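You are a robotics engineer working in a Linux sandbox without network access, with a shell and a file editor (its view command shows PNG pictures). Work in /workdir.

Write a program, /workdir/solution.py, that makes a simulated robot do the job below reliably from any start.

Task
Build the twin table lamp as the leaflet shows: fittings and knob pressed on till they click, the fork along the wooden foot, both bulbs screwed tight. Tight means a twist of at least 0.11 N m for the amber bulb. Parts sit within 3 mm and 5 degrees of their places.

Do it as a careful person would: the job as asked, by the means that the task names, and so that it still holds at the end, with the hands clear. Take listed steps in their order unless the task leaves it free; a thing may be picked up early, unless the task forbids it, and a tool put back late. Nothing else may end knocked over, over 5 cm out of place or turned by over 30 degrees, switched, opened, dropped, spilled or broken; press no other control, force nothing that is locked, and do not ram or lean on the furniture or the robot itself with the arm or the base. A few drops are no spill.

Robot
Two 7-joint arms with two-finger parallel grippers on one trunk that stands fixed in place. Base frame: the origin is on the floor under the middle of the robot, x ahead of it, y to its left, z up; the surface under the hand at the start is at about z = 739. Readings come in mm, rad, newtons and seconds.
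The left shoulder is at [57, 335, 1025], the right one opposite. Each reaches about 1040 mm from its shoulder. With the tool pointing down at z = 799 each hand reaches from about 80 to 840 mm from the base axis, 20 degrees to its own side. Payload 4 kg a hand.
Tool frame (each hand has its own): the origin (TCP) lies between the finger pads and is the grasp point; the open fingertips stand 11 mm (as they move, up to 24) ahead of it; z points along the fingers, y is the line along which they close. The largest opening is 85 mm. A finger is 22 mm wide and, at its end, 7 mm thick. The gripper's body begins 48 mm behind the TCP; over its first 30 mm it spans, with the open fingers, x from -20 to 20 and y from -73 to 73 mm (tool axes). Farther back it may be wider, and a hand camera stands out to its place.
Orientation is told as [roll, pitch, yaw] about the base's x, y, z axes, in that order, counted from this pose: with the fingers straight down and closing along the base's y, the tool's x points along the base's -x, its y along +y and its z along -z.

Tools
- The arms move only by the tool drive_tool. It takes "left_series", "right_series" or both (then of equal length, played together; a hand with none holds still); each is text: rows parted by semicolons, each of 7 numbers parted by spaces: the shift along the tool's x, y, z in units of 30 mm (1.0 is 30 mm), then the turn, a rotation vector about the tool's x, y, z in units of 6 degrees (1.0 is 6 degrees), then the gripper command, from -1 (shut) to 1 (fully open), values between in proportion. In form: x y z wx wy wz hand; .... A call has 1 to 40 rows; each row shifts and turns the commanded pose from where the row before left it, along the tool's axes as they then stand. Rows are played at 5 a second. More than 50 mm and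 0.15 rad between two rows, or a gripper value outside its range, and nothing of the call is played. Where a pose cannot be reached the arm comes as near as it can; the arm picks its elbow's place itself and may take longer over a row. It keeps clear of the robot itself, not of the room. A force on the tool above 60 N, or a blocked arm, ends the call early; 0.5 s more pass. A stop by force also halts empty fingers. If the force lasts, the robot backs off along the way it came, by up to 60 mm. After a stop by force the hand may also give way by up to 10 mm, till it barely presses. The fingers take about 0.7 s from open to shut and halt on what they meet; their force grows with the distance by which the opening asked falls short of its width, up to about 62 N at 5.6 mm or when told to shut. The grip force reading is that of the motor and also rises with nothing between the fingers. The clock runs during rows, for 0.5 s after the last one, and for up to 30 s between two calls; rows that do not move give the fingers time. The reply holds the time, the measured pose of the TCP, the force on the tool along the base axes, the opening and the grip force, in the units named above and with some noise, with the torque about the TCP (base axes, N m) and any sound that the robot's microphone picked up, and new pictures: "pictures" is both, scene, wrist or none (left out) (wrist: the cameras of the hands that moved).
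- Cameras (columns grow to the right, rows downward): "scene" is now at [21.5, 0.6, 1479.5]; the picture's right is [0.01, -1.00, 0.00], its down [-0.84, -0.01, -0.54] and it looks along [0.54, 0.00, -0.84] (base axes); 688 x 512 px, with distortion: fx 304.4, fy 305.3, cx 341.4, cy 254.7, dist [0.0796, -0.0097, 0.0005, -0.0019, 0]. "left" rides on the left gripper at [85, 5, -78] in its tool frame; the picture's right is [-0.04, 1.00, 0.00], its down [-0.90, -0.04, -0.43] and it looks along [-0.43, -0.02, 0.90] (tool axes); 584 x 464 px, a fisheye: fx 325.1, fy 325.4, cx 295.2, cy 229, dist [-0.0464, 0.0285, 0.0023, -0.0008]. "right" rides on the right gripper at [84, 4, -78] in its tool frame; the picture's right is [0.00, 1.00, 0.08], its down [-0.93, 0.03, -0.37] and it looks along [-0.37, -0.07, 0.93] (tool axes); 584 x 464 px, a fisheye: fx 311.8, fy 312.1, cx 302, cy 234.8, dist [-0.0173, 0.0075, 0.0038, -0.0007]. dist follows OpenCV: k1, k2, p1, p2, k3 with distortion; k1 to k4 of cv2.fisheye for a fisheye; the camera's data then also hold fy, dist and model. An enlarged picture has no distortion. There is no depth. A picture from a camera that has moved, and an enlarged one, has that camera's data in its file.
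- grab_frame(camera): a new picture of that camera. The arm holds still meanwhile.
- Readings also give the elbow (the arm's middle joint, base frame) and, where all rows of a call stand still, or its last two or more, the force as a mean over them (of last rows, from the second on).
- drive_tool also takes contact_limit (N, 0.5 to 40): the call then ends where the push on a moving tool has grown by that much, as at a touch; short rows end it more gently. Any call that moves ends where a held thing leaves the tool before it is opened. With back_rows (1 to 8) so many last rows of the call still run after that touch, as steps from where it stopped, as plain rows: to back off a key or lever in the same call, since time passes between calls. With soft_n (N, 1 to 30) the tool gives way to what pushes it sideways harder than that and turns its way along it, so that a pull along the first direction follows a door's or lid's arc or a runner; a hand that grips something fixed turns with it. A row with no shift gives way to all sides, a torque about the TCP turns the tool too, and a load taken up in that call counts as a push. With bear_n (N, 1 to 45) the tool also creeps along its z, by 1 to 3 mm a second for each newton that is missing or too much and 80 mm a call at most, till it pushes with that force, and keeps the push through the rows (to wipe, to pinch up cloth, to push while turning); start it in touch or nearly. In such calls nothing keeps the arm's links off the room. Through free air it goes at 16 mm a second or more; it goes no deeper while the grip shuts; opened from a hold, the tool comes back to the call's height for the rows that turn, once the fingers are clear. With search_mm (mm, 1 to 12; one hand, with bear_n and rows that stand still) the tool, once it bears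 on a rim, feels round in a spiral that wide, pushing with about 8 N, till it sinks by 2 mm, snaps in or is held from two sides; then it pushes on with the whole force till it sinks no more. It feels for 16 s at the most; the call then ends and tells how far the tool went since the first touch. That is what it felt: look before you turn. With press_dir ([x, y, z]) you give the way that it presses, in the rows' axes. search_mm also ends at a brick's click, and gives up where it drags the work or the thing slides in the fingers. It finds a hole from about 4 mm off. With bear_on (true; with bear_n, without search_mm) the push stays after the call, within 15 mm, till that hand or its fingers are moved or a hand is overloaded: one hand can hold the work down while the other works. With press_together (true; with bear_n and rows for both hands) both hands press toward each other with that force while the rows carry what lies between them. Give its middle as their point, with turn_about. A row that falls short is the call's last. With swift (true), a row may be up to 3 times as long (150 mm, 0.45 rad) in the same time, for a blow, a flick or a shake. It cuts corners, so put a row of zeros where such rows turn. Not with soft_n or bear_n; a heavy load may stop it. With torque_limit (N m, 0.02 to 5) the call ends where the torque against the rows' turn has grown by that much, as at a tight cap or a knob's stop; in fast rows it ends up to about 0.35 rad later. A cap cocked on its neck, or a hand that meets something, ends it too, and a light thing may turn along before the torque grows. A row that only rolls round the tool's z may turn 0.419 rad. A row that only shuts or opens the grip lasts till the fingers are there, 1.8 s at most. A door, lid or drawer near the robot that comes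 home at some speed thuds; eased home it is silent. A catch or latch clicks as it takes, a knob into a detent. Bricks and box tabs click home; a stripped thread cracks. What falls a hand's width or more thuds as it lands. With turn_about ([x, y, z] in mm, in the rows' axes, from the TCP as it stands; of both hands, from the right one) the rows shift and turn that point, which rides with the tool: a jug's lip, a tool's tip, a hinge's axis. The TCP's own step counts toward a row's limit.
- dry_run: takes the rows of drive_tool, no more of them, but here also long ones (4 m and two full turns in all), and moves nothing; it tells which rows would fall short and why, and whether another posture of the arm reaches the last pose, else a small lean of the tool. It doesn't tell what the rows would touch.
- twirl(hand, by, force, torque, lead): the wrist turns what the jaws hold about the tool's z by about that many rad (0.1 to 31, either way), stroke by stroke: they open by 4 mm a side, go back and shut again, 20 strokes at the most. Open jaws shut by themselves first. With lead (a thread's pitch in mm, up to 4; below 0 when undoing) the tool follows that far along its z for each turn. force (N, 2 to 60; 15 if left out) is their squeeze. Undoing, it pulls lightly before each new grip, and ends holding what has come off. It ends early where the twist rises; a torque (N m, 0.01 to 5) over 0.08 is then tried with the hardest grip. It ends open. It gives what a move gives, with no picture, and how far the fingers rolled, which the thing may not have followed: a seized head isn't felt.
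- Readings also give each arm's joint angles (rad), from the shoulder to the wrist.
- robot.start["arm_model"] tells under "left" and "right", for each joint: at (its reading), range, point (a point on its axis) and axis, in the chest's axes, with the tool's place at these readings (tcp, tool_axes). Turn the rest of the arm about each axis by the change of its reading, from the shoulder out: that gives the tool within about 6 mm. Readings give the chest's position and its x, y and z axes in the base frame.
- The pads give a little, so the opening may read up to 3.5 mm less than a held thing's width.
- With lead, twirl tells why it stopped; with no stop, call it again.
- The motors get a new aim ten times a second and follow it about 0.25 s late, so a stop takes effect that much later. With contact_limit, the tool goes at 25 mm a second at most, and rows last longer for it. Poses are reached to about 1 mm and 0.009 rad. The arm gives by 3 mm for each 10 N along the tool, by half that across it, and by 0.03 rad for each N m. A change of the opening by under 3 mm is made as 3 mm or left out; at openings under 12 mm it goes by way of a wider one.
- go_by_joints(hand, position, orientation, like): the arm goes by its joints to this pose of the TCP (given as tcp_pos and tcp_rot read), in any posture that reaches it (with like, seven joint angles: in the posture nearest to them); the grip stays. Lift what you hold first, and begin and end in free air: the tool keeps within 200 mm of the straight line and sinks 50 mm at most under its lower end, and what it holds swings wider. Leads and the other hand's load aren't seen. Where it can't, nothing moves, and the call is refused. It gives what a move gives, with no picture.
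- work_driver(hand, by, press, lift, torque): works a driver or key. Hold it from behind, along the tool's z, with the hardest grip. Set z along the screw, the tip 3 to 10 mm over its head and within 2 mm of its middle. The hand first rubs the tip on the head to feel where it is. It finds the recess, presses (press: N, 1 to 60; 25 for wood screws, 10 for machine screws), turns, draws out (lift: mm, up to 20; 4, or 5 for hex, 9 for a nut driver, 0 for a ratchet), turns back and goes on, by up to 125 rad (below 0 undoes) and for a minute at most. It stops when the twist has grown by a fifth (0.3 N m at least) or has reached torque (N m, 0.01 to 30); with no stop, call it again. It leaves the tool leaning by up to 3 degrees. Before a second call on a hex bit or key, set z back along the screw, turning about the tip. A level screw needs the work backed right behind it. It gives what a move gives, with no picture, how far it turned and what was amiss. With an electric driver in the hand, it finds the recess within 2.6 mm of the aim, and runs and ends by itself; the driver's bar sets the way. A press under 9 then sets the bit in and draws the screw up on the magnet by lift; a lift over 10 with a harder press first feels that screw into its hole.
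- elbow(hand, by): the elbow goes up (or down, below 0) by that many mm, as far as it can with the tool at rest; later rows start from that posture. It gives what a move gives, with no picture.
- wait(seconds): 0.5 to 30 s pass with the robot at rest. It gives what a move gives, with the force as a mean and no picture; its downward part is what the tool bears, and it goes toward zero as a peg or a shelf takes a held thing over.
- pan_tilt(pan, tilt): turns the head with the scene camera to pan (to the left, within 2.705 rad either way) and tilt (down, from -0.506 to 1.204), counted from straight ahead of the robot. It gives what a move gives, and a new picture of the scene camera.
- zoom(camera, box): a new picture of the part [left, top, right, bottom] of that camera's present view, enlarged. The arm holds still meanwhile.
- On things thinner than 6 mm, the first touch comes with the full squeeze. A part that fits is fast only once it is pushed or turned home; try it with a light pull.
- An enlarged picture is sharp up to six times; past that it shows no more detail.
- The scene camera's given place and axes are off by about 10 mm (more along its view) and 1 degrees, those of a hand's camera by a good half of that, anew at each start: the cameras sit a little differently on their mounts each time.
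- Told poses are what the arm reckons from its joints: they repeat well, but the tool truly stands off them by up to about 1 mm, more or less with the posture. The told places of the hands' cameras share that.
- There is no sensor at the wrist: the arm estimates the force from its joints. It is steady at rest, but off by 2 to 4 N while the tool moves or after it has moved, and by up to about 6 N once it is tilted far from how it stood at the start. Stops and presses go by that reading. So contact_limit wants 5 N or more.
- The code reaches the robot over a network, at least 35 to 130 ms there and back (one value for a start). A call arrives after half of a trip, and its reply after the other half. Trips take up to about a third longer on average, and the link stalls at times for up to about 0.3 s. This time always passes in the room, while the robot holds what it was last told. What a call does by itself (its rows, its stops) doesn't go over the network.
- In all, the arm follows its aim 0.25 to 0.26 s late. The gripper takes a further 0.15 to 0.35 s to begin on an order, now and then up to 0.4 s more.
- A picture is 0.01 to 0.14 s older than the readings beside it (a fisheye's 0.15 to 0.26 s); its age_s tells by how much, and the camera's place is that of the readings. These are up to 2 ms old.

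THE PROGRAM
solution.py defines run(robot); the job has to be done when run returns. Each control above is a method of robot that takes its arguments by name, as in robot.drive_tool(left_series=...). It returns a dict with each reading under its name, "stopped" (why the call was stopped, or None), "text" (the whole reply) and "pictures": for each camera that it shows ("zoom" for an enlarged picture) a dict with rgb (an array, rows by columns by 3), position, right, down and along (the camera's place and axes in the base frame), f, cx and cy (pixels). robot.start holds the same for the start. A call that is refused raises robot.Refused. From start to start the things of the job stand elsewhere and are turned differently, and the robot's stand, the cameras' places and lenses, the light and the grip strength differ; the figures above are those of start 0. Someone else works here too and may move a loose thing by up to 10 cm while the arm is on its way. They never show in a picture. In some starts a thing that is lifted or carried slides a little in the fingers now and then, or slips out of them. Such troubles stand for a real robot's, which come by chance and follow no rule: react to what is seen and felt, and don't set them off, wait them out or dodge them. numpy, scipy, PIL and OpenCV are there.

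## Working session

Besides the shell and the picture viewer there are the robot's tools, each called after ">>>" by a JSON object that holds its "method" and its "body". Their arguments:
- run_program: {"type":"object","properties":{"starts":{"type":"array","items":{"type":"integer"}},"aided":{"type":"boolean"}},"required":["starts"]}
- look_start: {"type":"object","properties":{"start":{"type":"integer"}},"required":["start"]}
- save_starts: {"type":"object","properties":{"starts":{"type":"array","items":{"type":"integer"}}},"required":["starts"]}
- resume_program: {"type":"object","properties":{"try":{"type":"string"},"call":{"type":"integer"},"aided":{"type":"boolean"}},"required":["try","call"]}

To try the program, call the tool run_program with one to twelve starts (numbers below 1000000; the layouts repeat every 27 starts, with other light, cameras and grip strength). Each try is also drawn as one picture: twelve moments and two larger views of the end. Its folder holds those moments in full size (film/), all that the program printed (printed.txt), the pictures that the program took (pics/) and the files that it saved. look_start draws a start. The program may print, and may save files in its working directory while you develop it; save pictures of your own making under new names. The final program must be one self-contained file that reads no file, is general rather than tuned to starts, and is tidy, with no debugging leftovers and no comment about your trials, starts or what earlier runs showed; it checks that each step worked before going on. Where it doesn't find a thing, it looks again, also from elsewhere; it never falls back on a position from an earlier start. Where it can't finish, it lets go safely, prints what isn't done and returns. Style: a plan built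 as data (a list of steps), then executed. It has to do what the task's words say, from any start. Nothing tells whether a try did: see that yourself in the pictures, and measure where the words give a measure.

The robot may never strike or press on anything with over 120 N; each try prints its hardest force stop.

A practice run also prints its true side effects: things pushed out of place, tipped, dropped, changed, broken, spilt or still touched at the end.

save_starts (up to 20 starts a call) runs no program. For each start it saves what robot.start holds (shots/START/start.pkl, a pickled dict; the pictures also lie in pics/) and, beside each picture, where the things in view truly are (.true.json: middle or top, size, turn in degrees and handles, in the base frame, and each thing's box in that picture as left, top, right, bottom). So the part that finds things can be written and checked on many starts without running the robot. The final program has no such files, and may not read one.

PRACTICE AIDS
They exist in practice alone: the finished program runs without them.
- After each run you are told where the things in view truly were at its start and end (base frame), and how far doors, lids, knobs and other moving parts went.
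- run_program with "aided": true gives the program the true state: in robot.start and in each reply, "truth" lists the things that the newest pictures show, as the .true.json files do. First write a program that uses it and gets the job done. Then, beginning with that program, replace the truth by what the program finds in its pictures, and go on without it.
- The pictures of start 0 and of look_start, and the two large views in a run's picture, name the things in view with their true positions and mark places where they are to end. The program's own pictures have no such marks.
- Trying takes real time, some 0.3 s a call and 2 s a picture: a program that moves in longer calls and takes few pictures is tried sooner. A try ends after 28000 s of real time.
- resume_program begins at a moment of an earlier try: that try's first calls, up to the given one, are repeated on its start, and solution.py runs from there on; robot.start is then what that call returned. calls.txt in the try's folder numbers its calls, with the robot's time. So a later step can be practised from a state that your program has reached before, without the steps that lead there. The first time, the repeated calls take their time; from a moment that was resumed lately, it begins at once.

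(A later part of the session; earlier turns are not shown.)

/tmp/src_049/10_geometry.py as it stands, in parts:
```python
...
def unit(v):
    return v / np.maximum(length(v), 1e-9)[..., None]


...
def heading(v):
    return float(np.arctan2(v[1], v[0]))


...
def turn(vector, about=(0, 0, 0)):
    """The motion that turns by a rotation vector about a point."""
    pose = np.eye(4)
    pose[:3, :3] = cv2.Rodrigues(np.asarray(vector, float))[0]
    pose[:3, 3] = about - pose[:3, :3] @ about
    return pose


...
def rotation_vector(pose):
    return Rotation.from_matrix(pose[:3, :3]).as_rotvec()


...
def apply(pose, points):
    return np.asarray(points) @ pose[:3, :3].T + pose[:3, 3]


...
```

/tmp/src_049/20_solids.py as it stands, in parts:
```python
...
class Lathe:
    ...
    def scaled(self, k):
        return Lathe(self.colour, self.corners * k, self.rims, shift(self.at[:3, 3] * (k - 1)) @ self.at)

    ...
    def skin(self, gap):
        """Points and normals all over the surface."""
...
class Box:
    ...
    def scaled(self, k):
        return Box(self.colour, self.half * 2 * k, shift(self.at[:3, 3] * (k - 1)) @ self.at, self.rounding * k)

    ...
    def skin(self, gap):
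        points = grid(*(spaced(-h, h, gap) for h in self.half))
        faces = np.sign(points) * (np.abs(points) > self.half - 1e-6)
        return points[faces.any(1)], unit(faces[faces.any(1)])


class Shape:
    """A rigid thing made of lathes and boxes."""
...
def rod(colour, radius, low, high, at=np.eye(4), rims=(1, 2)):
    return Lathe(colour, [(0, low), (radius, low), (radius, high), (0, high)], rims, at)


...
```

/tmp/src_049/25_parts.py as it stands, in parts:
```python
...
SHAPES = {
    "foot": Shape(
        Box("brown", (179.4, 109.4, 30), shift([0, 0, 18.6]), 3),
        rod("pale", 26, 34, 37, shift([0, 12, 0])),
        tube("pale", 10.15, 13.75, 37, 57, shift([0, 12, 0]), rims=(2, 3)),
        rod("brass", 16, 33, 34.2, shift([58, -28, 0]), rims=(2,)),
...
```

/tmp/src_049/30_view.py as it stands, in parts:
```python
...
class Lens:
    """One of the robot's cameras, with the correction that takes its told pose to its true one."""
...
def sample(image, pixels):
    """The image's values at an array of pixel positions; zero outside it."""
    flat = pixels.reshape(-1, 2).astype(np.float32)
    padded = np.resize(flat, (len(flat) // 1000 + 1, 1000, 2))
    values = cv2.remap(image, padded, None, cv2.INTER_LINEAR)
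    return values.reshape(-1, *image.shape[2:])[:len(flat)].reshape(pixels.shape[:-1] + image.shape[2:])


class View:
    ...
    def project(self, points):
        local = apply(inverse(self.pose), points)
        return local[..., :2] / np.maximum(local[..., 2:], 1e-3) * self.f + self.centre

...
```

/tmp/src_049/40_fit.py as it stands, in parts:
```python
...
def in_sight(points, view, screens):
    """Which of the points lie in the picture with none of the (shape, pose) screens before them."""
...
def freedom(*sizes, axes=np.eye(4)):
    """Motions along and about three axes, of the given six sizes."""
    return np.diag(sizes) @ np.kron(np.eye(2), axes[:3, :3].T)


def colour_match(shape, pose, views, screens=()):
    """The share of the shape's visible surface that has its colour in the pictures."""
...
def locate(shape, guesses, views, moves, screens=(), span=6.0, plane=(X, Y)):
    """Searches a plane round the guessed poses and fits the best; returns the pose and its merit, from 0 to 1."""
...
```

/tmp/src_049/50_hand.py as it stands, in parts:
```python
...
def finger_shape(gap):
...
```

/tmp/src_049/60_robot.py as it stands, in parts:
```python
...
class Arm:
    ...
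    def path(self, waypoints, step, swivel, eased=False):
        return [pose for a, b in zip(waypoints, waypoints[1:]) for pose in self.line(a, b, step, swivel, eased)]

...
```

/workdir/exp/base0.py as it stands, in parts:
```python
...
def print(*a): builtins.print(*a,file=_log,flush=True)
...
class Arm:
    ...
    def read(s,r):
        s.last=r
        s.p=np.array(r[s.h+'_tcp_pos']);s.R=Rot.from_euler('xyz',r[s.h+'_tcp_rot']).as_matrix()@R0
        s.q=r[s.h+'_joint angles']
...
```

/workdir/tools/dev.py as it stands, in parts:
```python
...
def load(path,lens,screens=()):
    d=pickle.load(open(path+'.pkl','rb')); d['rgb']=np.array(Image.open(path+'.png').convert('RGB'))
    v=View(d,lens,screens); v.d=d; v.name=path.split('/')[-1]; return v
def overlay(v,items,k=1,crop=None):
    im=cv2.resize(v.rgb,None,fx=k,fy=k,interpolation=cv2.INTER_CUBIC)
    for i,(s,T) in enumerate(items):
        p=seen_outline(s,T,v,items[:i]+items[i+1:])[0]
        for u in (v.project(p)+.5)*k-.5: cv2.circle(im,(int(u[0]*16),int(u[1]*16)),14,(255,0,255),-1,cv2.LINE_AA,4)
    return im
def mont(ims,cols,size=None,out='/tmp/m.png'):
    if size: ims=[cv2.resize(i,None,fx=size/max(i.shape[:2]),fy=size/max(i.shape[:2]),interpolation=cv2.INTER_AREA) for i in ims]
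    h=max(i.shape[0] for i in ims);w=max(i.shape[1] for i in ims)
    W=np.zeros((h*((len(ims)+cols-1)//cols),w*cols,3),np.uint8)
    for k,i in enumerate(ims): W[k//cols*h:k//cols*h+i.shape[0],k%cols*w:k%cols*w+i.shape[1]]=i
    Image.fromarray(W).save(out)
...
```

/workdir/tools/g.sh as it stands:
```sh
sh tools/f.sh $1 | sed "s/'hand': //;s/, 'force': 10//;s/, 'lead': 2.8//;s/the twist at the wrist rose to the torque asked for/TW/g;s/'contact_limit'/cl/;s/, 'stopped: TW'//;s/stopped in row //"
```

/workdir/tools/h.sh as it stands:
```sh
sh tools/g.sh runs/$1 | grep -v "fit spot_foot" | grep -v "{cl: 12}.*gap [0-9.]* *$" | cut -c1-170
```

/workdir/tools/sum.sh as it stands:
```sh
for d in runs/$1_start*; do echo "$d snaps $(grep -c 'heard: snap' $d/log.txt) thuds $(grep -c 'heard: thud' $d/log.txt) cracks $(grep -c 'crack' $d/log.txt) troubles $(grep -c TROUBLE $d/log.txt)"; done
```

```bash
cd /workdir && sh tools/sum.sh 051; sh tools/h.sh 051_start820 | sed -n '/STEP screw_in second/,/STEP set_on first/p' | cut -c1-140 | head -50; python - <<'EOF'
import glob,cv2,numpy as np,json
print(glob.glob('/workdir/shots/0/*'),glob.glob('/workdir/shots/0/pics/*'))
print(sorted(glob.glob('/workdir/runs/051_start820/film/*'))[:20])
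import pickle
p=pickle.load(open('/workdir/runs/051_start820/v007.pkl','rb')) if glob.glob('/workdir/runs/051_start820/v007.pkl') else None
print(p and p.keys(), sorted(glob.glob('/workdir/runs/051_start820/v0[0-3]*.png')))
EOF
cat tools/dev.py
```

```text
runs/051_start819 snaps 6 thuds 0 cracks 0 troubles 0
runs/051_start820 snaps 6 thuds 0 cracks 0 troubles 2
runs/051_start821 snaps 6 thuds 0 cracks 0 troubles 0
runs/051_start822 snaps 6 thuds 0 cracks 0 troubles 0
runs/051_start823 snaps 6 thuds 0 cracks 0 troubles 0
runs/051_start824 snaps 6 thuds 0 cracks 0 troubles 0
STEP screw_in second bulb call 340 cpu 102
way 131 right cost 16.8 width 34 lean 23 -55 [783.9 -254.1 764.1] [514.8 60.5 950.9]
way 131 right cost 2.5 width 34 lean -8 -7 [783.1 -246.9 765. ] [316. 38.1 765. ]
fit sight bulb [348] d [1.1 0.9 0. ] rot [-0. -0. -1.5] m 0.88
fit sight bulb [350] d [-0.3 0.4 -0. ] rot [-0. 0. -0.3] m 0.89
 #351 r {cl: 8} t 774.6 [782.8 -245.7 764.6] F [-0.6 -0.4 -0.2] gap 46.1 
fit sight_load bulb [354] d [-0.2 -0.3 -0.3] rot [-0. 0.7 0. ] m 0.73
 #366 r {cl: 5} t 808.3 [316.7 38.2 765. ] F [-2.4 -1.6 1.7] gap 32.6 14 (right hand): TOUCH 
way 401 left cost 5.8 width 34 lean 8 -67 [314.2 34.2 765. ] [518.6 83.4 948.4]
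fit sight bulb [379] d [1.5 1.7 -0. ] rot [-0. -0. 0.] m 0.84
fit sight bulb [381] d [0.3 -0.1 0. ] rot [-0. 0. 0.] m 0.84
 #382 l {cl: 8} t 844.8 [315.3 35.9 765.4] F [0. -1.4 1.6] gap 46.4 
fit sight_load bulb [385] d [0.3 0.7 -0.2] rot [-0. 0.6 0. ] m 0.59
fit sight_load bulb [392] d [-0.2 0.2 -0.2] rot [-0. -0. 0.] m 0.75
fit sight_seat holder [393] d [0.2 -2.3 -0.2] rot [0. 0. 0.] m 0.37
TROUBLE the second holder is not where it was
 #406 l {cl: 5} t 887.8 [435.3 -170.4 764.9] F [-1. 1.3 3.2] gap 32.6 
fit fit foot [461, 455] d [0.4 -0.9 0. ] rot [0. 0. 0.5] m 0.62
fit follow ? [455, 451] d [0.1 0.6 0. ] rot [0. 0. -0.3] m 0.65
fit update bulb [463, 455] d [-1.1 -0.2 -0.4] rot [1.1 0.7 -0. ] m 0.05
way 501 right cost 4.1 width 34 lean 38 -36 [430.7 -165.2 762.2] [516.6 64.1 954.3]
fit sight bulb [480] d [-0.4 0.4 -0. ] rot [-0. -0. -1.7] m 0.77
fit sight bulb [482] d [-0.2 0.4 -0. ] rot [-0. -0. -0.2] m 0.74
 #483 r {cl: 8} t 1058.4 [431.2 -163.8 762.7] F [-1.9 1.4 0.3] gap 46.4 
fit sight_load bulb [486] d [0. -0.1 0.9] rot [-0. 0.3 0. ] m 0.86
fit sight_load bulb [491] d [-0.2 0.1 0.5] rot [-0. 0.4 0. ] m 0.85
fit sight_seat holder [492] d [0.2 -0.5 -0.1] rot [0. 0. -0.] m 0.84
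fit sight_load bulb [494] d [-0.3 -0.1 0.4] rot [0. -0.1 0. ] m 0.80
fit sight_seat holder [492, 495] d [0.2 -0.5 0. ] rot [0. 0. -0.] m 0.84
togo 18.8 side [-0.4 -0.2]
 #497 r {cl: 6} t 1078.0 [518.7 60.8 961.8] F [-0.5 -2.5 -1.6] gap 32.6 9 (right hand): TOUCH 
togo 6.4 side [0.8 -0.2]
fit leave_in_seat bulb [501] d [-1.3 1.6 4.4] rot [0.4 0.6 0. ] m 0.82
fit sight holder [513] d [1.1 -0.1 -1. ] rot [0. 0. 0.] m 0.38
TROUBLE the holder is not where it was
fit fit foot [567, 538] d [-0.3 -0.3 0. ] rot [0. 0. -0.2] m 0.56
fit follow ? [567, 563] d [1.4 -0.6 0. ] rot [0. 0. 0.9] m 0.48
fit update bulb [565, 525] d [-0.2 -3.8 8.1] rot [-1.2 2.1 -0. ] m 0.44
fit sight holder [579] d [-0.8 0.9 0.2] rot [0. 0. 0.] m 0.48
fit sight holder [581] d [-0.7 0.9 0.3] rot [0. 0. 0.] m 0.41
 #582 l {cl: 8} t 1257.0 [503.2 65.3 895.8] F [4. -1.9 -0.6] gap 70.4 
fit sight holder [585] d [-1.4 0.2 0. ] rot [0. 0. 0.] m 0.72
 #587 r {cl: 8} t 1268.6 [511.7 70.2 962.2] F [-1.6 1.1 0. ] gap 52.5 
 #589 twirl r {'right', 'by': 21.0, 'torque': 0.06} t 1333.5 [511.5 69.8 963.6] F [-0.8 -0.7 -0.4] gap 48.6 ['fingers rolled: 4.695', 'strok
 #590 twirl r {'right', 'by': 16.305, 'torque': 0.06} t 1374.2 [511.6 69.1 963.1] F [-0.9 0.3 -1.8] gap 48.6 TW ['fingers rolled: 4.608', 's
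 #591 twirl r {'right', 'by': 11.697, 'torque': 0.12} t 1408.0 [513.3 68.9 962.1] F [0.6 0.5 -0.3] gap 48.3 TW ['fingers rolled: 4.189', 'st
 #592 twirl r {'right', 'by': 1.5, 'force': 25, 'torque': 0.3} t 1421.2 [513.4 68.7 962.2] F [-0.8 -0.1 -2.3] gap 48.3 TW ['fingers rolled: 
fit follow ? [600] d [-0.6 1.3 0. ] rot [0. 0. 0.6] m 0.56
fit follow ? [600] d [1. -0.4 0. ] rot [0. 0. -0.5] m 0.77
STEP set_on first shade call 600 cpu 161
['/workdir/shots/0/start.pkl', '/workdir/shots/0/pics'] ['/workdir/shots/0/pics/000_scene.png', '/workdir/shots/0/pics/000_left.json', '/workdir/shots/0/pics/000_left.png', '/workdir/shots/0/pics/000_scene.json', '/workdir/shots/0/pics/000_scene.true.json', '/workdir/shots/0/pics/000_right.true.json', '/workdir/shots/0/pics/000_right.png', '/workdir/shots/0/pics/000_left.true.json', '/workdir/shots/0/pics/000_right.json']
['/workdir/runs/051_start820/film/00_0s.png', '/workdir/runs/051_start820/film/01_41s.png', '/workdir/runs/051_start820/film/02_90s.png', '/workdir/runs/051_start820/film/03_167s.png', '/workdir/runs/051_start820/film/04_233s.png', '/workdir/runs/051_start820/film/05_328s.png', '/workdir/runs/051_start820/film/06_507s.png', '/workdir/runs/051_start820/film/07_752s.png', '/workdir/runs/051_start820/film/08_977s.png', '/workdir/runs/051_start820/film/09_1146s.png', '/workdir/runs/051_start820/film/10_1408s.png', '/workdir/runs/051_start820/film/11_1571s.png']
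dict_keys(['position', 'right', 'down', 'along', 'f', 'cx', 'cy', 'age_s', 'camera', 'tool', 'gap', 'fix', 'tint']) ['/workdir/runs/051_start820/v007.png', '/workdir/runs/051_start820/v009.png', '/workdir/runs/051_start820/v011.png', '/workdir/runs/051_start820/v013.png', '/workdir/runs/051_start820/v015.png', '/workdir/runs/051_start820/v017.png', '/workdir/runs/051_start820/v020.png', '/workdir/runs/051_start820/v022.png', '/workdir/runs/051_start820/v024.png', '/workdir/runs/051_start820/v026.png', '/workdir/runs/051_start820/v028.png', '/workdir/runs/051_start820/v030.png', '/workdir/runs/051_start820/v032.png', '/workdir/runs/051_start820/v034.png', '/workdir/runs/051_start820/v036.png', '/workdir/runs/051_start820/v038.png']
import glob,pickle,sys,os,time
import numpy as np
from PIL import Image
np.set_printoptions(precision=2,suppress=True,linewidth=200)
for f in sorted(glob.glob('/workdir/src/*.py')): exec(compile(open(f).read(),f,'exec'))
def load(path,lens,screens=()):
    d=pickle.load(open(path+'.pkl','rb')); d['rgb']=np.array(Image.open(path+'.png').convert('RGB'))
    v=View(d,lens,screens); v.d=d; v.name=path.split('/')[-1]; return v
def overlay(v,items,k=1,crop=None):
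    im=cv2.resize(v.rgb,None,fx=k,fy=k,interpolation=cv2.INTER_CUBIC)
    for i,(s,T) in enumerate(items):
        p=seen_outline(s,T,v,items[:i]+items[i+1:])[0]
        for u in (v.project(p)+.5)*k-.5: cv2.circle(im,(int(u[0]*16),int(u[1]*16)),14,(255,0,255),-1,cv2.LINE_AA,4)
    return im
def mont(ims,cols,size=None,out='/tmp/m.png'):
    if size: ims=[cv2.resize(i,None,fx=size/max(i.shape[:2]),fy=size/max(i.shape[:2]),interpolation=cv2.INTER_AREA) for i in ims]
    h=max(i.shape[0] for i in ims);w=max(i.shape[1] for i in ims)
    W=np.zeros((h*((len(ims)+cols-1)//cols),w*cols,3),np.uint8)
    for k,i in enumerate(ims): W[k//cols*h:k//cols*h+i.shape[0],k%cols*w:k%cols*w+i.shape[1]]=i
    Image.fromarray(W).save(out)
def rect(v,o,ax,ay,xr,yr,k,step=5):
    xs=np.arange(xr[0],xr[1],1/k);ys=np.arange(yr[1],yr[0],-1/k)
    P=o+xs[None,:,None]*np.array(ax)+ys[:,None,None]*np.array(ay)
    im=sample(v.rgb,v.project(P)).copy(); im=(255*(im/255.)**.6).astype(np.uint8); g=im.copy()
    for x in range(int(np.ceil(xr[0]/step))*step,int(xr[1]),step):
        u=int(round((x-xr[0])*k));cv2.line(g,(u,0),(u,9999),(0,0,255),1)
        if x%(2*step)==0: [cv2.putText(q,str(x),(u-8,12),0,.4,(255,0,0),1) for q in (im,g)]
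    for y in range(int(np.ceil(yr[0]/step))*step,int(yr[1]),step):
        u=int(round((yr[1]-y)*k));cv2.line(g,(0,u),(9999,u),(0,0,255),1)
        if y%(2*step)==0: [cv2.putText(q,str(y),(0,u+4),0,.4,(255,0,0),1) for q in (im,g)]
    return cv2.addWeighted(im,.7,g,.3,0)
with contextlib.suppress(OSError): os.remove("/tmp/m.png")
def survey_data(k,run='013'):
    d=f'/workdir/runs/{run}_start{k}';L={'left':Lens(),'right':Lens()};V=[]
    for f in sorted(glob.glob(d+'/v*.pkl')):
        p=pickle.load(open(f,'rb'));V.append(load(f[:-4],L[p['camera']],[(finger_shape(round(p['gap'])),p['tool'])]))
    T=pickle.load(open(d+'/truth.pkl','rb')) if os.path.exists(d+'/truth.pkl') else None
    return V,L,T
KIND={'wooden lamp foot':'foot','drilled pipe shade':'shade','black dimmer knob':'knob','white stem pipe':'stem','grey pipe fork':'fork','red end cap':'cap','black lamp holder':'holder','amber bulb':'bulb'}
STARTS=[0,1,2,3,31,5,6,7,8,9,10,11]
def calibrated(k):
    V,L,T=survey_data(k);foot,s,L['left'].fix,L['right'].fix=pickle.load(open('/workdir/exp/cal.pkl','rb'))[k]
    return V,T,foot,s
def tinted(k):
    V,T,foot,s=calibrated(k)
    G=grid(spaced(280,760,15),spaced(-450,450,15),[foot[2,3]])
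    for L in {v.lens for v in V}:
        L.table_tint=np.median(np.vstack([sample(v.tint,v.project(G[in_sight(G,v,[])])) for v in V if v.lens is L]),0)
    return V,T,foot,{n:v.scaled(s) for n,v in SHAPES.items()}
```

```bash
cd /workdir && cat tools/ov.py; python tools/ov.py runs/051_start820 393 513 579 581 2>&1 | tail -3; cat src/30_view.py src/40_fit.py
```

```text
# overlay of logged fits: ov.py RUN N N ...
exec(open('/workdir/tools/dev.py').read())
ims=[]
for a in sys.argv[1:]:
    if not a.isdigit(): run=a;scale,F=pickle.load(open(run+'/fits.pkl','rb'));continue
    n=int(a);who,kind,vs,g,pose,m=[f for f in F if f[2] and f[2][-1]==n][-1]
    L=Lens();v=load(f'{run}/v{n:03d}',L);L.fix=v.d['fix'];v.screens=[(finger_shape(round(v.d['gap'])),v.d['tool'])]
    im=overlay(v,[(SHAPES[kind].scaled(scale),pose)] if kind in SHAPES else []);cv2.putText(im,f'{run[-2:]} {n} {who} {m:.2f}',(5,20),0,.6,(255,255,0),2);ims.append(im)
mont(ims,min(len(ims),3),584 if len(ims)<3 else 500)
# ---------------------------------------------------------------- pictures

# Ranges of redness, blueness and brightness, on a log scale and counted from the table's.
COLOURS = {
    "pale": [(0.05, 0.35), (-0.02, 0.38), (-0.75, 9)],
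    "black": [(0.04, 0.38), (-0.05, 0.38), (-9, -0.15)],
    "red": [(0.7, 9), (-0.5, 0.5), (-9, 9)],
    "amber": [(0.38, 0.8), (-9, -0.18), (-1.1, 9)],
    "brass": [(0.1, 0.6), (-9, -0.05), (-0.9, 9)],
    "brown": [(0.31, 0.68), (-0.25, 0.17), (-0.85, 0.2)],
}


class Lens:
    """One of the robot's cameras, with the correction that takes its told pose to its true one."""

    def __init__(self):
        self.fix = np.eye(4)
        self.table_tint = np.zeros(3)


def told_pose(picture):
    pose = frame(picture["right"], picture["down"], picture["along"], picture["position"])
    pose[:3, :3] = Rotation.from_matrix(pose[:3, :3]).as_matrix()
    return pose


def sample(image, pixels):
    """The image's values at an array of pixel positions; zero outside it."""
    flat = pixels.reshape(-1, 2).astype(np.float32)
    padded = np.resize(flat, (len(flat) // 1000 + 1, 1000, 2))
    values = cv2.remap(image, padded, None, cv2.INTER_LINEAR)
    return values.reshape(-1, *image.shape[2:])[:len(flat)].reshape(pixels.shape[:-1] + image.shape[2:])


class View:
    """An enlarged picture. Screens are the (shape, pose) pairs of the robot that may stand before things."""

    def __init__(self, picture, lens, screens=()):
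        self.rgb = np.ascontiguousarray(picture["rgb"], np.uint8)
        self.told, self.lens, self.screens = told_pose(picture), lens, list(screens)
        self.f, self.centre = picture["f"], np.array([picture["cx"], picture["cy"]])
        self.size = np.array(self.rgb.shape[1::-1])

    @property
    def pose(self):
        return self.told @ self.lens.fix

    @property
    def eye(self):
        return self.pose[:3, 3]

    def project(self, points):
        local = apply(inverse(self.pose), points)
        return local[..., :2] / np.maximum(local[..., 2:], 1e-3) * self.f + self.centre

    def shows(self, points):
        pixels = self.project(points)
        return ((pixels > 2) & (pixels < self.size - 3)).all(-1)

    def grain(self, point):
        """The size of a pixel at that point."""
        return max(apply(inverse(self.pose), point)[2], 1) / self.f

    def on_level(self, pixels, height):
        """Where the rays through the pixels meet a level plane."""
        flat = (np.asarray(pixels, float) - self.centre) / self.f
        rays = np.concatenate([flat, np.ones_like(flat[..., :1])], -1) @ self.pose[:3, :3].T
        return self.eye + rays * (height - self.eye[2]) / np.minimum(rays[..., 2:], -1e-3)

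    def silhouette(self, things):
        """A mask of where the (shape, pose) pairs stand in the picture."""
        mask = np.zeros(self.rgb.shape[:2], np.uint8)
        for shape, pose in things:
            for hull in shape.hulls:
                pixels = np.clip(self.project(apply(pose, hull.points[hull.vertices])), -1e4, 1e4)
                cv2.fillConvexPoly(mask, cv2.convexHull(pixels.round().astype(np.int32)), 1)
        return mask

    @cached_property
    def clear(self):
        """A mask of the pixels that the robot does not cover."""
        return 1 - cv2.dilate(self.silhouette(self.screens), np.ones((15, 15)))

    @property
    @lru_cache(maxsize=2)
    def tint(self):
        """Redness, blueness and brightness of each pixel."""
        red, green, blue = cv2.split(np.log(cv2.GaussianBlur(self.rgb.astype(np.float32), (0, 0), 1) + 12))
        return np.dstack([red - green, blue - green, (red + green + blue) / 3])

    @lru_cache(maxsize=16)
    def likeness(self, colour):
        """How well each pixel has the named colour, from 0 to 1."""
        tint = self.tint - np.float32(self.lens.table_tint)
        if colour == "table":
            margin = np.minimum(0.03 + 0.2 * length(self.lens.table_tint[:2]) - length(tint[..., :2]), tint[..., 2] + 1)
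        else:
            low, high = np.float32(COLOURS[colour]).T
            redness, *others = cv2.split(np.minimum(tint - low, high - tint))
            glare = self.rgb[..., 0] > 245
            margin = np.min([redness + np.float32(0.25) * glare, *others], 0)
        return np.clip(0.5 + margin / 0.05, 0, 1).astype(np.float32) * self.clear

    @property
    @lru_cache(maxsize=8)
    def tone(self):
        """The picture on a scale on which steps count about alike in dark and bright places."""
        return cv2.GaussianBlur(np.log(self.rgb.astype(np.float32) + 30), (0, 0), 0.8)

    @cached_property
    def edges(self):
        """Thin edges, as vectors of twice their normal's angle, up to 100 long."""
        gx, gy = (cv2.Sobel(self.tone, cv2.CV_32F, *order) / 8 for order in ((1, 0), (0, 1)))
        double = np.dstack([(gx * gx - gy * gy).sum(2), 2 * (gx * gy).sum(2)])
        strength = np.sqrt(length(double))
        half = np.arctan2(double[..., 1], double[..., 0]) / 2
        normal, pixels = np.dstack([np.cos(half), np.sin(half)]), np.dstack(np.indices(half.shape)[::-1])
        crest = (strength >= sample(strength, pixels + normal)) & (strength >= sample(strength, pixels - normal))
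        return np.round(100 * unit(double) * (crest * edge_weight(strength))[..., None]).astype(np.int8)

    @lru_cache(maxsize=12)
    def spread_edges(self, blur):
        return cv2.GaussianBlur(self.edges * np.float32(0.025 * blur), (0, 0), blur)


def edge_weight(strength):
    return strength ** 2 / (strength ** 2 + 0.04 ** 2)


# ---------------------------------------------------------------- fitting shapes to pictures

CREDIBLE = 0.38  # the merit from which a fit is believed


def in_sight(points, view, screens):
    """Which of the points lie in the picture with none of the (shape, pose) screens before them."""
    seen = view.shows(points)
    near_robot = sample(view.clear, view.project(points)) < 1
    for things, doubtful in ((screens, True), (view.screens, near_robot)):
        for shape, pose in things:
            back, asked = inverse(pose), seen & doubtful
            if asked.any():
                seen[asked] = ~shape.hides(apply(back, points[asked]), apply(back, view.eye))
    return seen


def seen_outline(shape, pose, view, screens=()):
    """The visible outline: points, tangents, and directions across the line of sight."""
    points, tangents = shape.outline(apply(inverse(pose), view.eye), 1.5 if shape.radius < 30 else 2.5)
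    points, tangents = apply(pose, points), tangents @ pose[:3, :3].T
    across = np.cross(tangents, unit(points - view.eye))
    seen = in_sight(points, view, [(shape, pose), *screens]) & (length(across) > 0.25)
    return points[seen], tangents[seen], unit(across[seen])


def best_shift(shape, pose, views, shifts, slack, screens=()):
    """The pose, among the shifted ones, whose outline lies best on edges, and its score."""
    total, count = np.zeros(len(shifts)), 20
    for view in views:
        points, tangents, _ = seen_outline(shape, pose, view, screens)
        if len(points):
            a, b = unit(view.project(points + 0.1 * tangents) - view.project(points)).T
            blur = min(max(1.0, round(2 * slack / view.grain(points.mean(0))) / 2), 20)
            for some in np.array_split(np.arange(len(points)), len(points) // 100 + 1):
                edges = sample(view.spread_edges(blur), view.project(points[some] + shifts[:, None]))
                total += np.minimum(edges[..., 0] * (b * b - a * a)[some] - edges[..., 1] * (2 * a * b)[some], 1).sum(1)
            count += len(points)
    best = int(np.argmax(total))
    return shift(shifts[best]) @ pose, total[best] / count


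def match_edges(shape, pose, view, reach, screens=()):
    """For each outline point: the direction across it, how far that way an edge lies, and its weight."""
    points, tangents, across = seen_outline(shape, pose, view, screens)
    if not len(points):
        return points, across, np.zeros(0), np.zeros(0)
    grain = view.grain(points.mean(0))
    reach = max(reach, 1.5 * grain)
    steps = np.arange(-int(2 * reach / grain) - 2, int(2 * reach / grain) + 3) * grain / 2
    lines = points[:, None] + across[:, None] * steps[:, None]
    sideways = np.cross(unit(points - view.eye), across)[:, None] * grain
    tone = np.mean([sample(view.tone, view.project(lines + k * sideways)) for k in (-2, 0, 2)], 0)
    slope = length(tone[:, 2:] - tone[:, :-2])
    before, here, after = slope[:, :-2], slope[:, 1:-1], slope[:, 2:]
    weight = edge_weight(here) * (here >= before) * (here > after)
    pick = np.arange(len(points)), np.argmax(weight * here ** 0.3 * np.exp(-(steps[2:-2] / reach) ** 2), 1)
    bend = np.maximum(2 * here - before - after, 1e-6)[pick]
    offset = steps[2:-2][pick[1]] + np.clip((after - before)[pick] / (2 * bend), -1, 1) * grain / 2
    return points, across, offset, weight[pick]


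def refine(shape, pose, views, freedom, screens=(), reaches=(2.0, 1.2, 0.8, 0.5)):
    """Fits the pose to edges; returns it with the share of the outline that edges bear out.

    Each row of freedom is a motion (shift, rotation vector) of the size by which the pose may be off.
    """
    moved, support = np.zeros(len(freedom)), 0.0
    for reach in reaches:
        points, across, offset, weight = map(np.concatenate, zip(*(
            match_edges(shape, pose, view, reach, screens) for view in views)))
        if len(points) < 12:
            return pose, 0.0
        middle = apply(pose, shape.middle)
        slopes = np.hstack([across, np.cross(points - middle, across)]) @ freedom.T
        step = np.zeros(len(freedom))
        for tolerance in reach * np.array([1, 0.6, 0.4, 0.3]):
            trust = weight / (1 + ((offset - slopes @ step) / tolerance) ** 2) ** 2
            step = np.linalg.solve((slopes.T * trust) @ slopes + np.eye(len(step)), (slopes.T * trust) @ offset - moved)
        moved += step
        motion = step @ freedom
        pose = shift(motion[:3]) @ turn(motion[3:], middle) @ pose
        support = float(np.mean(weight * (np.abs(offset - slopes @ step) < max(reach, 0.5))))
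    return pose, support


def freedom(*sizes, axes=np.eye(4)):
    """Motions along and about three axes, of the given six sizes."""
    return np.diag(sizes) @ np.kron(np.eye(2), axes[:3, :3].T)


def colour_match(shape, pose, views, screens=()):
    """The share of the shape's visible surface that has its colour in the pictures."""
    points, normals, colours = shape.skin(4 if shape.radius < 50 else 7)
    points, normals = apply(pose, points), normals @ pose[:3, :3].T
    matches = [np.zeros(1)]
    for view in views:
        seen = (normals * unit(view.eye - points)).sum(1) > 0.3
        seen[seen] = in_sight(points[seen], view, [(shape, pose), *screens])
        matches += [sample(view.likeness(colour), view.project(points[seen & (colours == colour)]))
                    for colour in set(colours[seen])]
    return float(np.concatenate(matches).mean())


def locate(shape, guesses, views, moves, screens=(), span=6.0, plane=(X, Y)):
    """Searches a plane round the guessed poses and fits the best; returns the pose and its merit, from 0 to 1."""
    if not views:
        return guesses[0], 0.0
    step = max(span / 8, 0.7)
    shifts = grid(*[spaced(-span, span, step)] * 2) @ np.array(plane)
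    pose, _ = best_of(best_shift(shape, guess, views, shifts, 0.7 * step, screens) for guess in guesses)
    finest = np.clip(1.5 * max(view.grain(apply(pose, shape.middle)) for view in views), 0.5, 1.2)
    pose, support = refine(shape, pose, views, moves, screens, np.geomspace(max(1.5 * step, 1.5), finest, 4))
    return pose, support * np.sqrt(colour_match(shape, pose, views, screens))


def best_of(fits):
    return max(fits, key=lambda fit: fit[1])


def swivelled(shape, pose, axis, turns):
    """The pose turned about the shape's middle by each of the angles."""
    return [turn(axis * by, apply(pose, shape.middle)) @ pose for by in turns]
```

View /tmp/m.png

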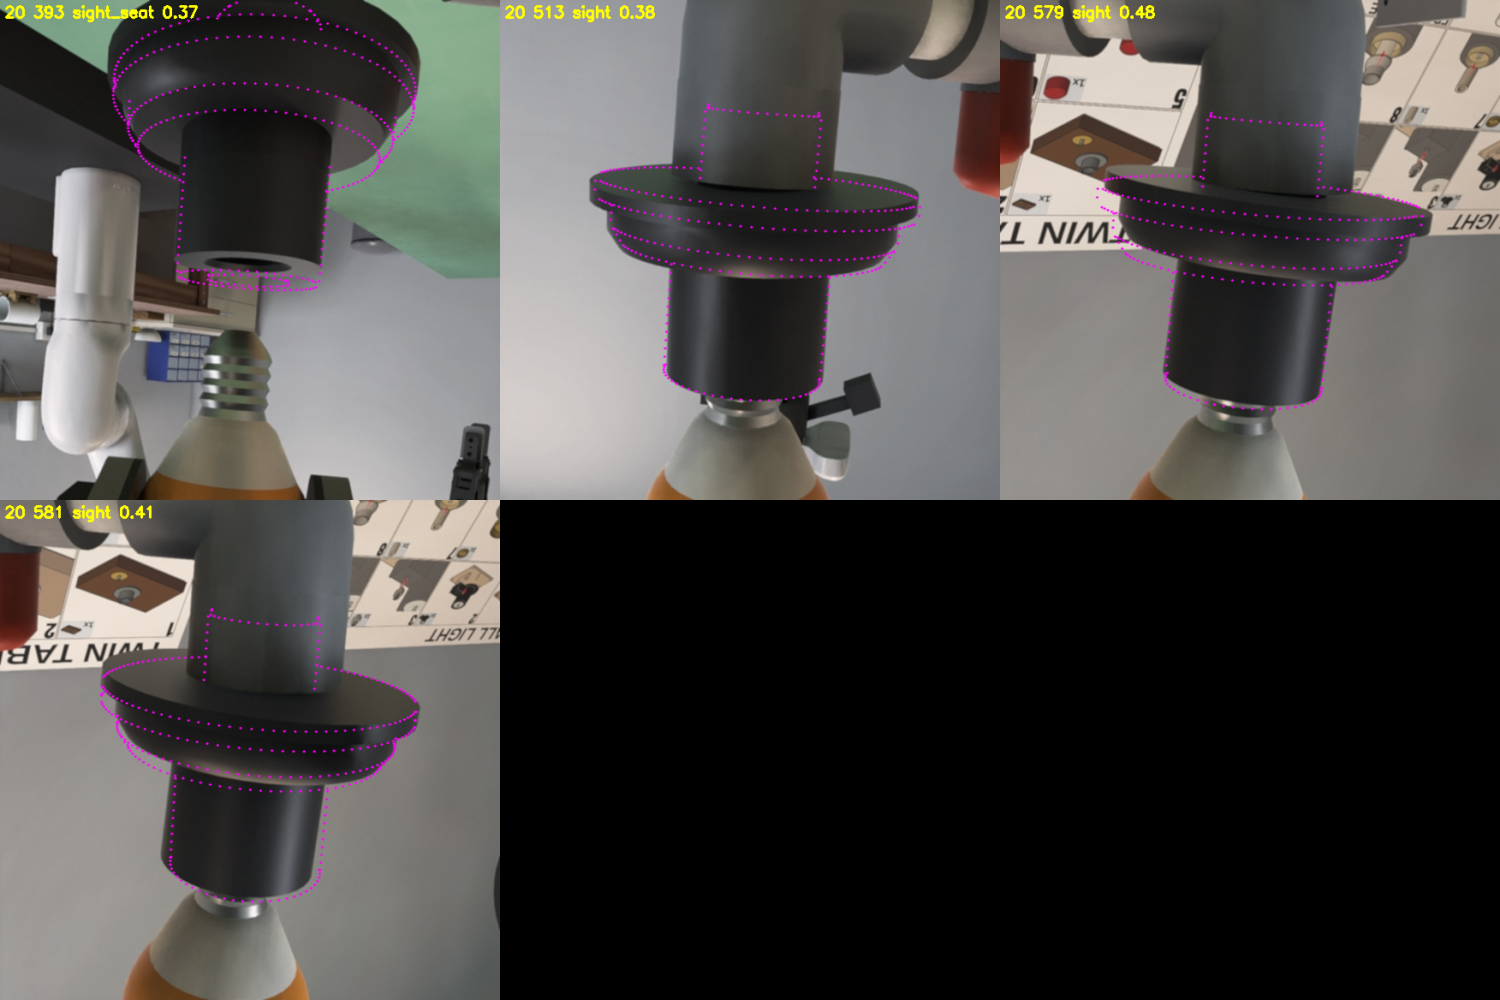

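```bash
cd /workdir && cat > exp/q4.py <<'EOF'
exec(open('/workdir/tools/dev.py').read())
run='runs/051_start820';sc,F=pickle.load(open(run+'/fits.pkl','rb'));S=SHAPES['holder'].scaled(sc)
for n in (393,513,579,581,492):
    who,kind,vs,g,pose,m=[f for f in F if f[2] and f[2][-1]==n][-1]
    d=pickle.load(open(f'{run}/v{n:03d}.pkl','rb'));L=Lens();L.fix,L.table_tint=d['fix'],d['tint']
    v=load(f'{run}/v{n:03d}',L,[(finger_shape(round(d['gap'])),d['tool'])])
    P,N,C=S.skin(4);P=apply(pose,P);N=N@pose[:3,:3].T;seen=(N*unit(v.eye-P)).sum(1)>.3;seen[seen]=in_sight(P[seen],v,[(S,pose)])
    t=sample(v.tint,v.project(P[seen]))-L.table_tint
    print(n,round(m,2),'colour',round(colour_match(S,pose,[v]),2),'table',L.table_tint,np.percentile(t,[10,50,90],axis=0).T.round(2).tolist(),np.median(sample(v.rgb,v.project(P[seen])),0))
EOF
OMP_NUM_THREADS=1 python exp/q4.py
```

```text
393 0.37 colour 0.95 table [-0.2  -0.2   4.96] [[0.18, 0.22, 0.25], [0.13, 0.17, 0.22], [-1.51, -1.15, -0.41]] [34.5 33.  32. ]
513 0.38 colour 0.99 table [-0.2  -0.2   4.96] [[0.17, 0.21, 0.25], [0.11, 0.18, 0.24], [-1.26, -0.89, -0.52]] [47. 46. 45.]
579 0.48 colour 0.95 table [-0.2  -0.2   4.96] [[0.17, 0.19, 0.25], [0.14, 0.18, 0.24], [-1.27, -0.89, -0.47]] [45. 45. 44.]
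581 0.41 colour 0.96 table [-0.2  -0.2   4.96] [[0.17, 0.2, 0.25], [0.14, 0.18, 0.23], [-1.41, -1.0, -0.36]] [42. 41. 40.]
492 0.84 colour 0.97 table [-0.13 -0.23  4.92] [[0.12, 0.22, 0.28], [0.06, 0.15, 0.22], [-1.57, -1.1, -0.7]] [38. 34. 31.]
```

```bash
cd /workdir && sed -n 30,70p src/47_calibrate.py; cat > exp/q5.py <<'EOF'
exec(open('/workdir/tools/dev.py').read())
for run in sorted(glob.glob('runs/04[2489]*')+glob.glob('runs/05*')):
    if not os.path.exists(run+'/fits.pkl'): continue
    sc,F=pickle.load(open(run+'/fits.pkl','rb'));S=SHAPES['holder'].scaled(sc);o=[]
    for who,kind,ns,g,pose,m in F:
        if who=='sight' and kind=='holder':
            d=pickle.load(open(f'{run}/v{ns[0]:03d}.pkl','rb'));L=Lens();L.fix,L.table_tint=d['fix'],d['tint']
            ray=unit(apply(g,S.middle)-np.array(d['position']))
            if ray[2]<-0.2: continue
            v=load(f'{run}/v{ns[0]:03d}',L,[(finger_shape(round(d['gap'])),d['tool'])])
            scr=[(Shape(rod('pale',13.7*sc,-6,13.7*sc)),g)]
            axes=turn(Z*heading(ray))
            p,mm=locate(S,[g],[v],freedom(2,4,4,0.03,0.03,0,axes=axes),scr,plane=axes[:3,1:3].T)
            o.append(f"{d['camera'][0]} {m:.2f}>{mm:.2f} {(apply(p,S.middle)-apply(g,S.middle))@axes[:3,0]:.0f} {np.degrees(rotation_vector(p@inverse(g))@axes[:3,:2]).round(0).astype(int).tolist()}")
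    print(run[5:],f'{sc:.3f}',*o[1::2],sep=' | ')
EOF
OMP_NUM_THREADS=1 python exp/q5.py
```

```text
            middle = view.on_level(view.project(apply(seen, shape.middle)), volume.table + shape.middle[2])
            fits.append((shift(middle) @ turn(Z * heading(seen[:3, 0])) @ shift(-shape.middle), merit))
    return best_of(fits)


def calibrate(shape, rough, views):
    """Sets the lenses' corrections so that all pictures agree about the foot.

    Returns the foot's pose and its size as a multiple of the shape's, or None if the pictures disagree.
    """
    lenses = list(dict.fromkeys(view.lens for view in views))
    fits = {view: apparent_pose(shape, rough, view) for view in showing_whole(shape, rough, views)}
    sightings = {view: inverse(view.pose) @ pose for view, (pose, merit) in fits.items() if merit > CREDIBLE}

    def unpack(values):
        fixes = {lens: shift(5 * fix[:3]) @ turn(fix[3:] / 100) for lens, fix in zip(lenses, values[5:].reshape(-1, 6))}
        return shift(values[:3]) @ rough @ turn(Z * values[3] / 100), 1 + values[4] / 100, fixes

    def misfit(values):
        foot, growth, fixes = unpack(values)
        errors = [values[5:]]
        for view, seen in sightings.items():
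            due, ray = inverse(view.told @ fixes[view.lens]) @ foot, apply(seen, shape.middle) * growth
            off = apply(due, shape.middle * growth) - ray
            off -= 0.6 * unit(ray) * (off @ unit(ray))
            errors += [off / (0.3 + 0.0015 * length(ray)), rotation_vector(due @ inverse(seen)) / 0.01]
        return np.concatenate(errors)

    if any(sum(view.lens is lens for view in sightings) < 5 for lens in lenses):
        return None
    result = least_squares(misfit, np.zeros(5 + 6 * len(lenses)), loss="soft_l1")
    if np.abs(result.fun).mean() > 1.5:
        return None
    foot, growth, fixes = unpack(result.x)
    for lens in lenses:
        lens.fix = fixes[lens]
    return foot, growth


042_start39 | 0.983 | l 0.68>0.84 -2 [0, -1] | r 0.74>0.88 -1 [2, 0]
042_start41 | 0.927 | r 0.68>0.83 -1 [1, 2] | l 0.59>0.84 -1 [-2, 0]
042_start42 | 0.950 | r 0.81>0.80 1 [0, 0] | l 0.84>0.85 -1 [0, 0]
042_start44 | 0.931 | r 0.76>0.77 -0 [0, 0] | r 0.85>0.86 0 [0, 0]
042_start71 | 0.938 | r 0.50>0.74 1 [-1, 2] | r 0.78>0.83 2 [0, 0]
044_start18 | 0.964 | l 0.72>0.85 -0 [1, 0] | l 0.70>0.82 -1 [1, 0]
044_start19 | 0.929 | r 0.67>0.80 1 [-1, 2] | l 0.68>0.88 -1 [-2, 0]
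044_start20 | 0.921 | l 0.65>0.87 0 [2, 0] | l 0.84>0.84 1 [0, 0]
044_start21 | 0.971 | r 0.86>0.86 1 [0, 0] | l 0.65>0.85 2 [0, -1]
044_start22 | 0.930 | r 0.60>0.82 -0 [-2, 2] | l 0.68>0.87 1 [2, 0]
044_start23 | 0.950
048_start24 | 0.931 | r 0.63>0.86 1 [-1, -2] | l 0.84>0.84 0 [0, -1]
048_start25 | 0.990 | r 0.77>0.79 1 [0, 0] | l 0.77>0.84 -0 [0, 1]
048_start26 | 0.938 | l 0.63>0.87 1 [1, 0]
048_start49 | 0.930 | r 0.79>0.79 0 [0, 0] | l 0.86>0.87 -1 [0, 0]
048_start50 | 0.950 | r 0.85>0.86 -1 [0, 0] | l 0.68>0.80 -1 [1, 1]
048_start98 | 0.934 | r 0.56>0.76 -1 [-1, 2] | r 0.85>0.85 -0 [0, 0]
049_start270 | 0.935 | l 0.81>0.86 -2 [0, 0] | r 0.80>0.80 0 [0, 0]
049_start271 | 0.963 | l 0.78>0.82 -1 [1, 0] | r 0.76>0.77 0 [0, 0]
049_start272 | 0.958 | l 0.59>0.87 0 [-3, 2] | r 0.66>0.88 -1 [-1, -2]
049_start293 | 0.947 | r 0.74>0.73 -1 [0, 0] | l 0.81>0.81 0 [0, 0]
049_start296 | 0.943 | l 0.71>0.88 -0 [-1, 0] | l 0.84>0.84 -0 [0, 0]
049_start323 | 0.933 | l 0.51>0.82 1 [2, 0] | l 0.78>0.81 1 [0, -1]
050_start543 | 0.952 | r 0.81>0.82 0 [0, 0] | r 0.90>0.90 1 [0, 0]
050_start544 | 0.995 | r 0.86>0.85 0 [0, 0] | l 0.64>0.84 -0 [-1, 1]
050_start545 | 0.943 | l 0.85>0.86 -1 [0, 0] | r 0.81>0.81 -0 [0, 0]
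050_start546 | 0.941 | l 0.54>0.84 0 [2, -1] | r 0.72>0.89 1 [1, 1]
050_start547 | 0.961 | r 0.69>0.79 1 [0, 2] | l 0.75>0.85 1 [-1, 1]
050_start548 | 0.969 | r 0.74>0.80 -1 [0, 1] | r 0.80>0.89 -0 [1, 0]
051_start819 | 0.947 | r 0.69>0.75 1 [1, 0] | r 0.44>0.76 1 [1, 2]
051_start820 | 0.935 | r 0.67>0.82 -0 [0, -3] | l 0.48>0.48 0 [0, 0]
051_start821 | 0.954 | l 0.68>0.84 -3 [-1, 1] | r 0.65>0.81 3 [0, 0]
051_start822 | 0.975 | l 0.73>0.84 -2 [0, 1] | r 0.69>0.85 -0 [0, -2]
051_start823 | 0.939 | l 0.85>0.85 -1 [0, 0] | r 0.74>0.86 1 [0, -2]
051_start824 | 0.929 | r 0.66>0.75 2 [0, 1] | l 0.83>0.84 -0 [-1, 0]
```

```bash
cd /workdir && python - <<'EOF'
import glob,pickle,os,collections,numpy as np
D=collections.defaultdict(list)
for run in sorted(glob.glob('runs/04[2489]*')+glob.glob('runs/05*')):
    if not os.path.exists(run+'/fits.pkl') or '048_start26' in run or '044_start23' in run: continue
    sc,F=pickle.load(open(run+'/fits.pkl','rb'))
    for who,kind,ns,g,pose,m in F:
        if who in('update','spot_foot','apparent_pose'): continue
        D[who,kind].append((round(float(m),2),run[14:],ns[-1] if ns else 0))
for k,v in sorted(D.items()):
    v.sort();print(*k,len(v),'med',v[len(v)//2][0],' '.join(f'{m}@{r}:{n}' for m,r,n in v[:5] if m<.55))
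EOF
```

```text
fit foot 42 med 0.81 
follow ? 233 med 0.79 0.48@820:534 0.54@824:305
leave_in_seat bulb 66 med 0.75 
leave_in_seat cap 33 med 0.89 
leave_in_seat fork 33 med 0.8 
leave_in_seat holder 66 med 0.81 
leave_in_seat knob 33 med 0.88 
leave_in_seat shade 66 med 0.8 
leave_in_seat stem 33 med 0.86 
sight bulb 166 med 0.75 0.52@71:301 0.54@71:437
sight cap 80 med 0.87 
sight foot 28 med 0.73 
sight fork 79 med 0.78 
sight holder 370 med 0.78 0.0@323:209 0.38@820:513 0.41@820:581 0.43@819:435 0.44@819:437
sight knob 91 med 0.87 0.01@21:68
sight shade 134 med 0.75 0.12@548:466 0.41@821:440 0.47@821:417 0.47@821:438 0.51@22:594
sight stem 100 med 0.84 
sight_load bulb 226 med 0.77 0.48@71:305 0.52@42:412 0.54@819:409
sight_load cap 99 med 0.84 
sight_load fork 156 med 0.71 
sight_load holder 198 med 0.75 
sight_load knob 100 med 0.81 
sight_load shade 229 med 0.69 0.41@548:549 0.44@18:446 0.44@18:446 0.44@71:533 0.45@18:446
sight_load stem 104 med 0.7 0.51@820:114 0.54@544:102
sight_seat foot 133 med 0.81 0.13@20:74 0.45@821:80 0.46@821:108 0.52@821:77 0.52@821:105
sight_seat fork 198 med 0.82 
sight_seat holder 267 med 0.78 0.37@820:393 0.49@24:456
sight_seat stem 66 med 0.88 0.54@293:246
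```

```bash
cd /workdir && cat > exp/q4.py <<'EOF'
exec(open('/workdir/tools/dev.py').read())
ims=[]
for a in sys.argv[1:]:
    r,n=a.split(':');n=int(n);run=sorted(glob.glob(f'runs/*_start{r}'))[-1];sc,F=pickle.load(open(run+'/fits.pkl','rb'))
    who,kind,vs,g,pose,m=max([f for f in F if f[2] and f[2][-1]==n],key=lambda f:f[-1]);S=SHAPES[kind].scaled(sc)
    d=pickle.load(open(f'{run}/v{n:03d}.pkl','rb'));L=Lens();L.fix,L.table_tint=d['fix'],d['tint']
    v=load(f'{run}/v{n:03d}',L,[(finger_shape(round(d['gap'])),d['tool'])])
    P,N,C=S.skin(4);P=apply(pose,P);N=N@pose[:3,:3].T;seen=(N*unit(v.eye-P)).sum(1)>.3;seen[seen]=in_sight(P[seen],v,[(S,pose)])
    t=sample(v.tint,v.project(P[seen]))-L.table_tint
    print(a,who,kind,round(m,2),'colour',round(colour_match(S,pose,[v]),2),'table',L.table_tint,np.percentile(t,[10,50,90],axis=0).T.round(2).tolist())
    im=overlay(v,[(S,pose)]);cv2.putText(im,f'{a} {m:.2f}',(5,25),0,.9,(255,255,0),2);ims.append(im)
mont(ims,3,380)
EOF
OMP_NUM_THREADS=1 python exp/q4.py 821:440 821:417 548:549 18:446 71:533 821:80
```

```text
821:440 sight shade 0.41 colour 0.5 table [-0.21 -0.23  4.83] [[0.14, 0.19, 0.22], [0.07, 0.15, 0.2], [-1.22, -0.62, 0.03]]
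821:417 sight shade 0.47 colour 0.67 table [-0.22 -0.23  4.87] [[0.18, 0.21, 0.23], [0.09, 0.17, 0.2], [-1.01, -0.49, 0.15]]
548:549 sight_load shade 0.63 colour 0.5 table [-0.19 -0.21  4.93] [[0.17, 0.19, 0.25], [0.09, 0.18, 0.22], [-1.1, -0.62, -0.01]]
18:446 sight_load shade 0.45 colour 0.3 table [-0.35 -0.26  5.  ] [[0.2, 0.23, 0.26], [0.05, 0.17, 0.2], [-1.13, -0.93, -0.14]]
71:533 sight_load shade 0.49 colour 0.31 table [-0.24 -0.22  4.86] [[0.15, 0.19, 0.24], [0.06, 0.12, 0.16], [-1.05, -0.84, -0.14]]
821:80 sight_seat foot 0.45 colour 0.51 table [-0.21 -0.23  4.83] [[0.2, 0.43, 0.52], [-0.38, -0.02, 0.24], [-1.33, -0.69, -0.26]]
```

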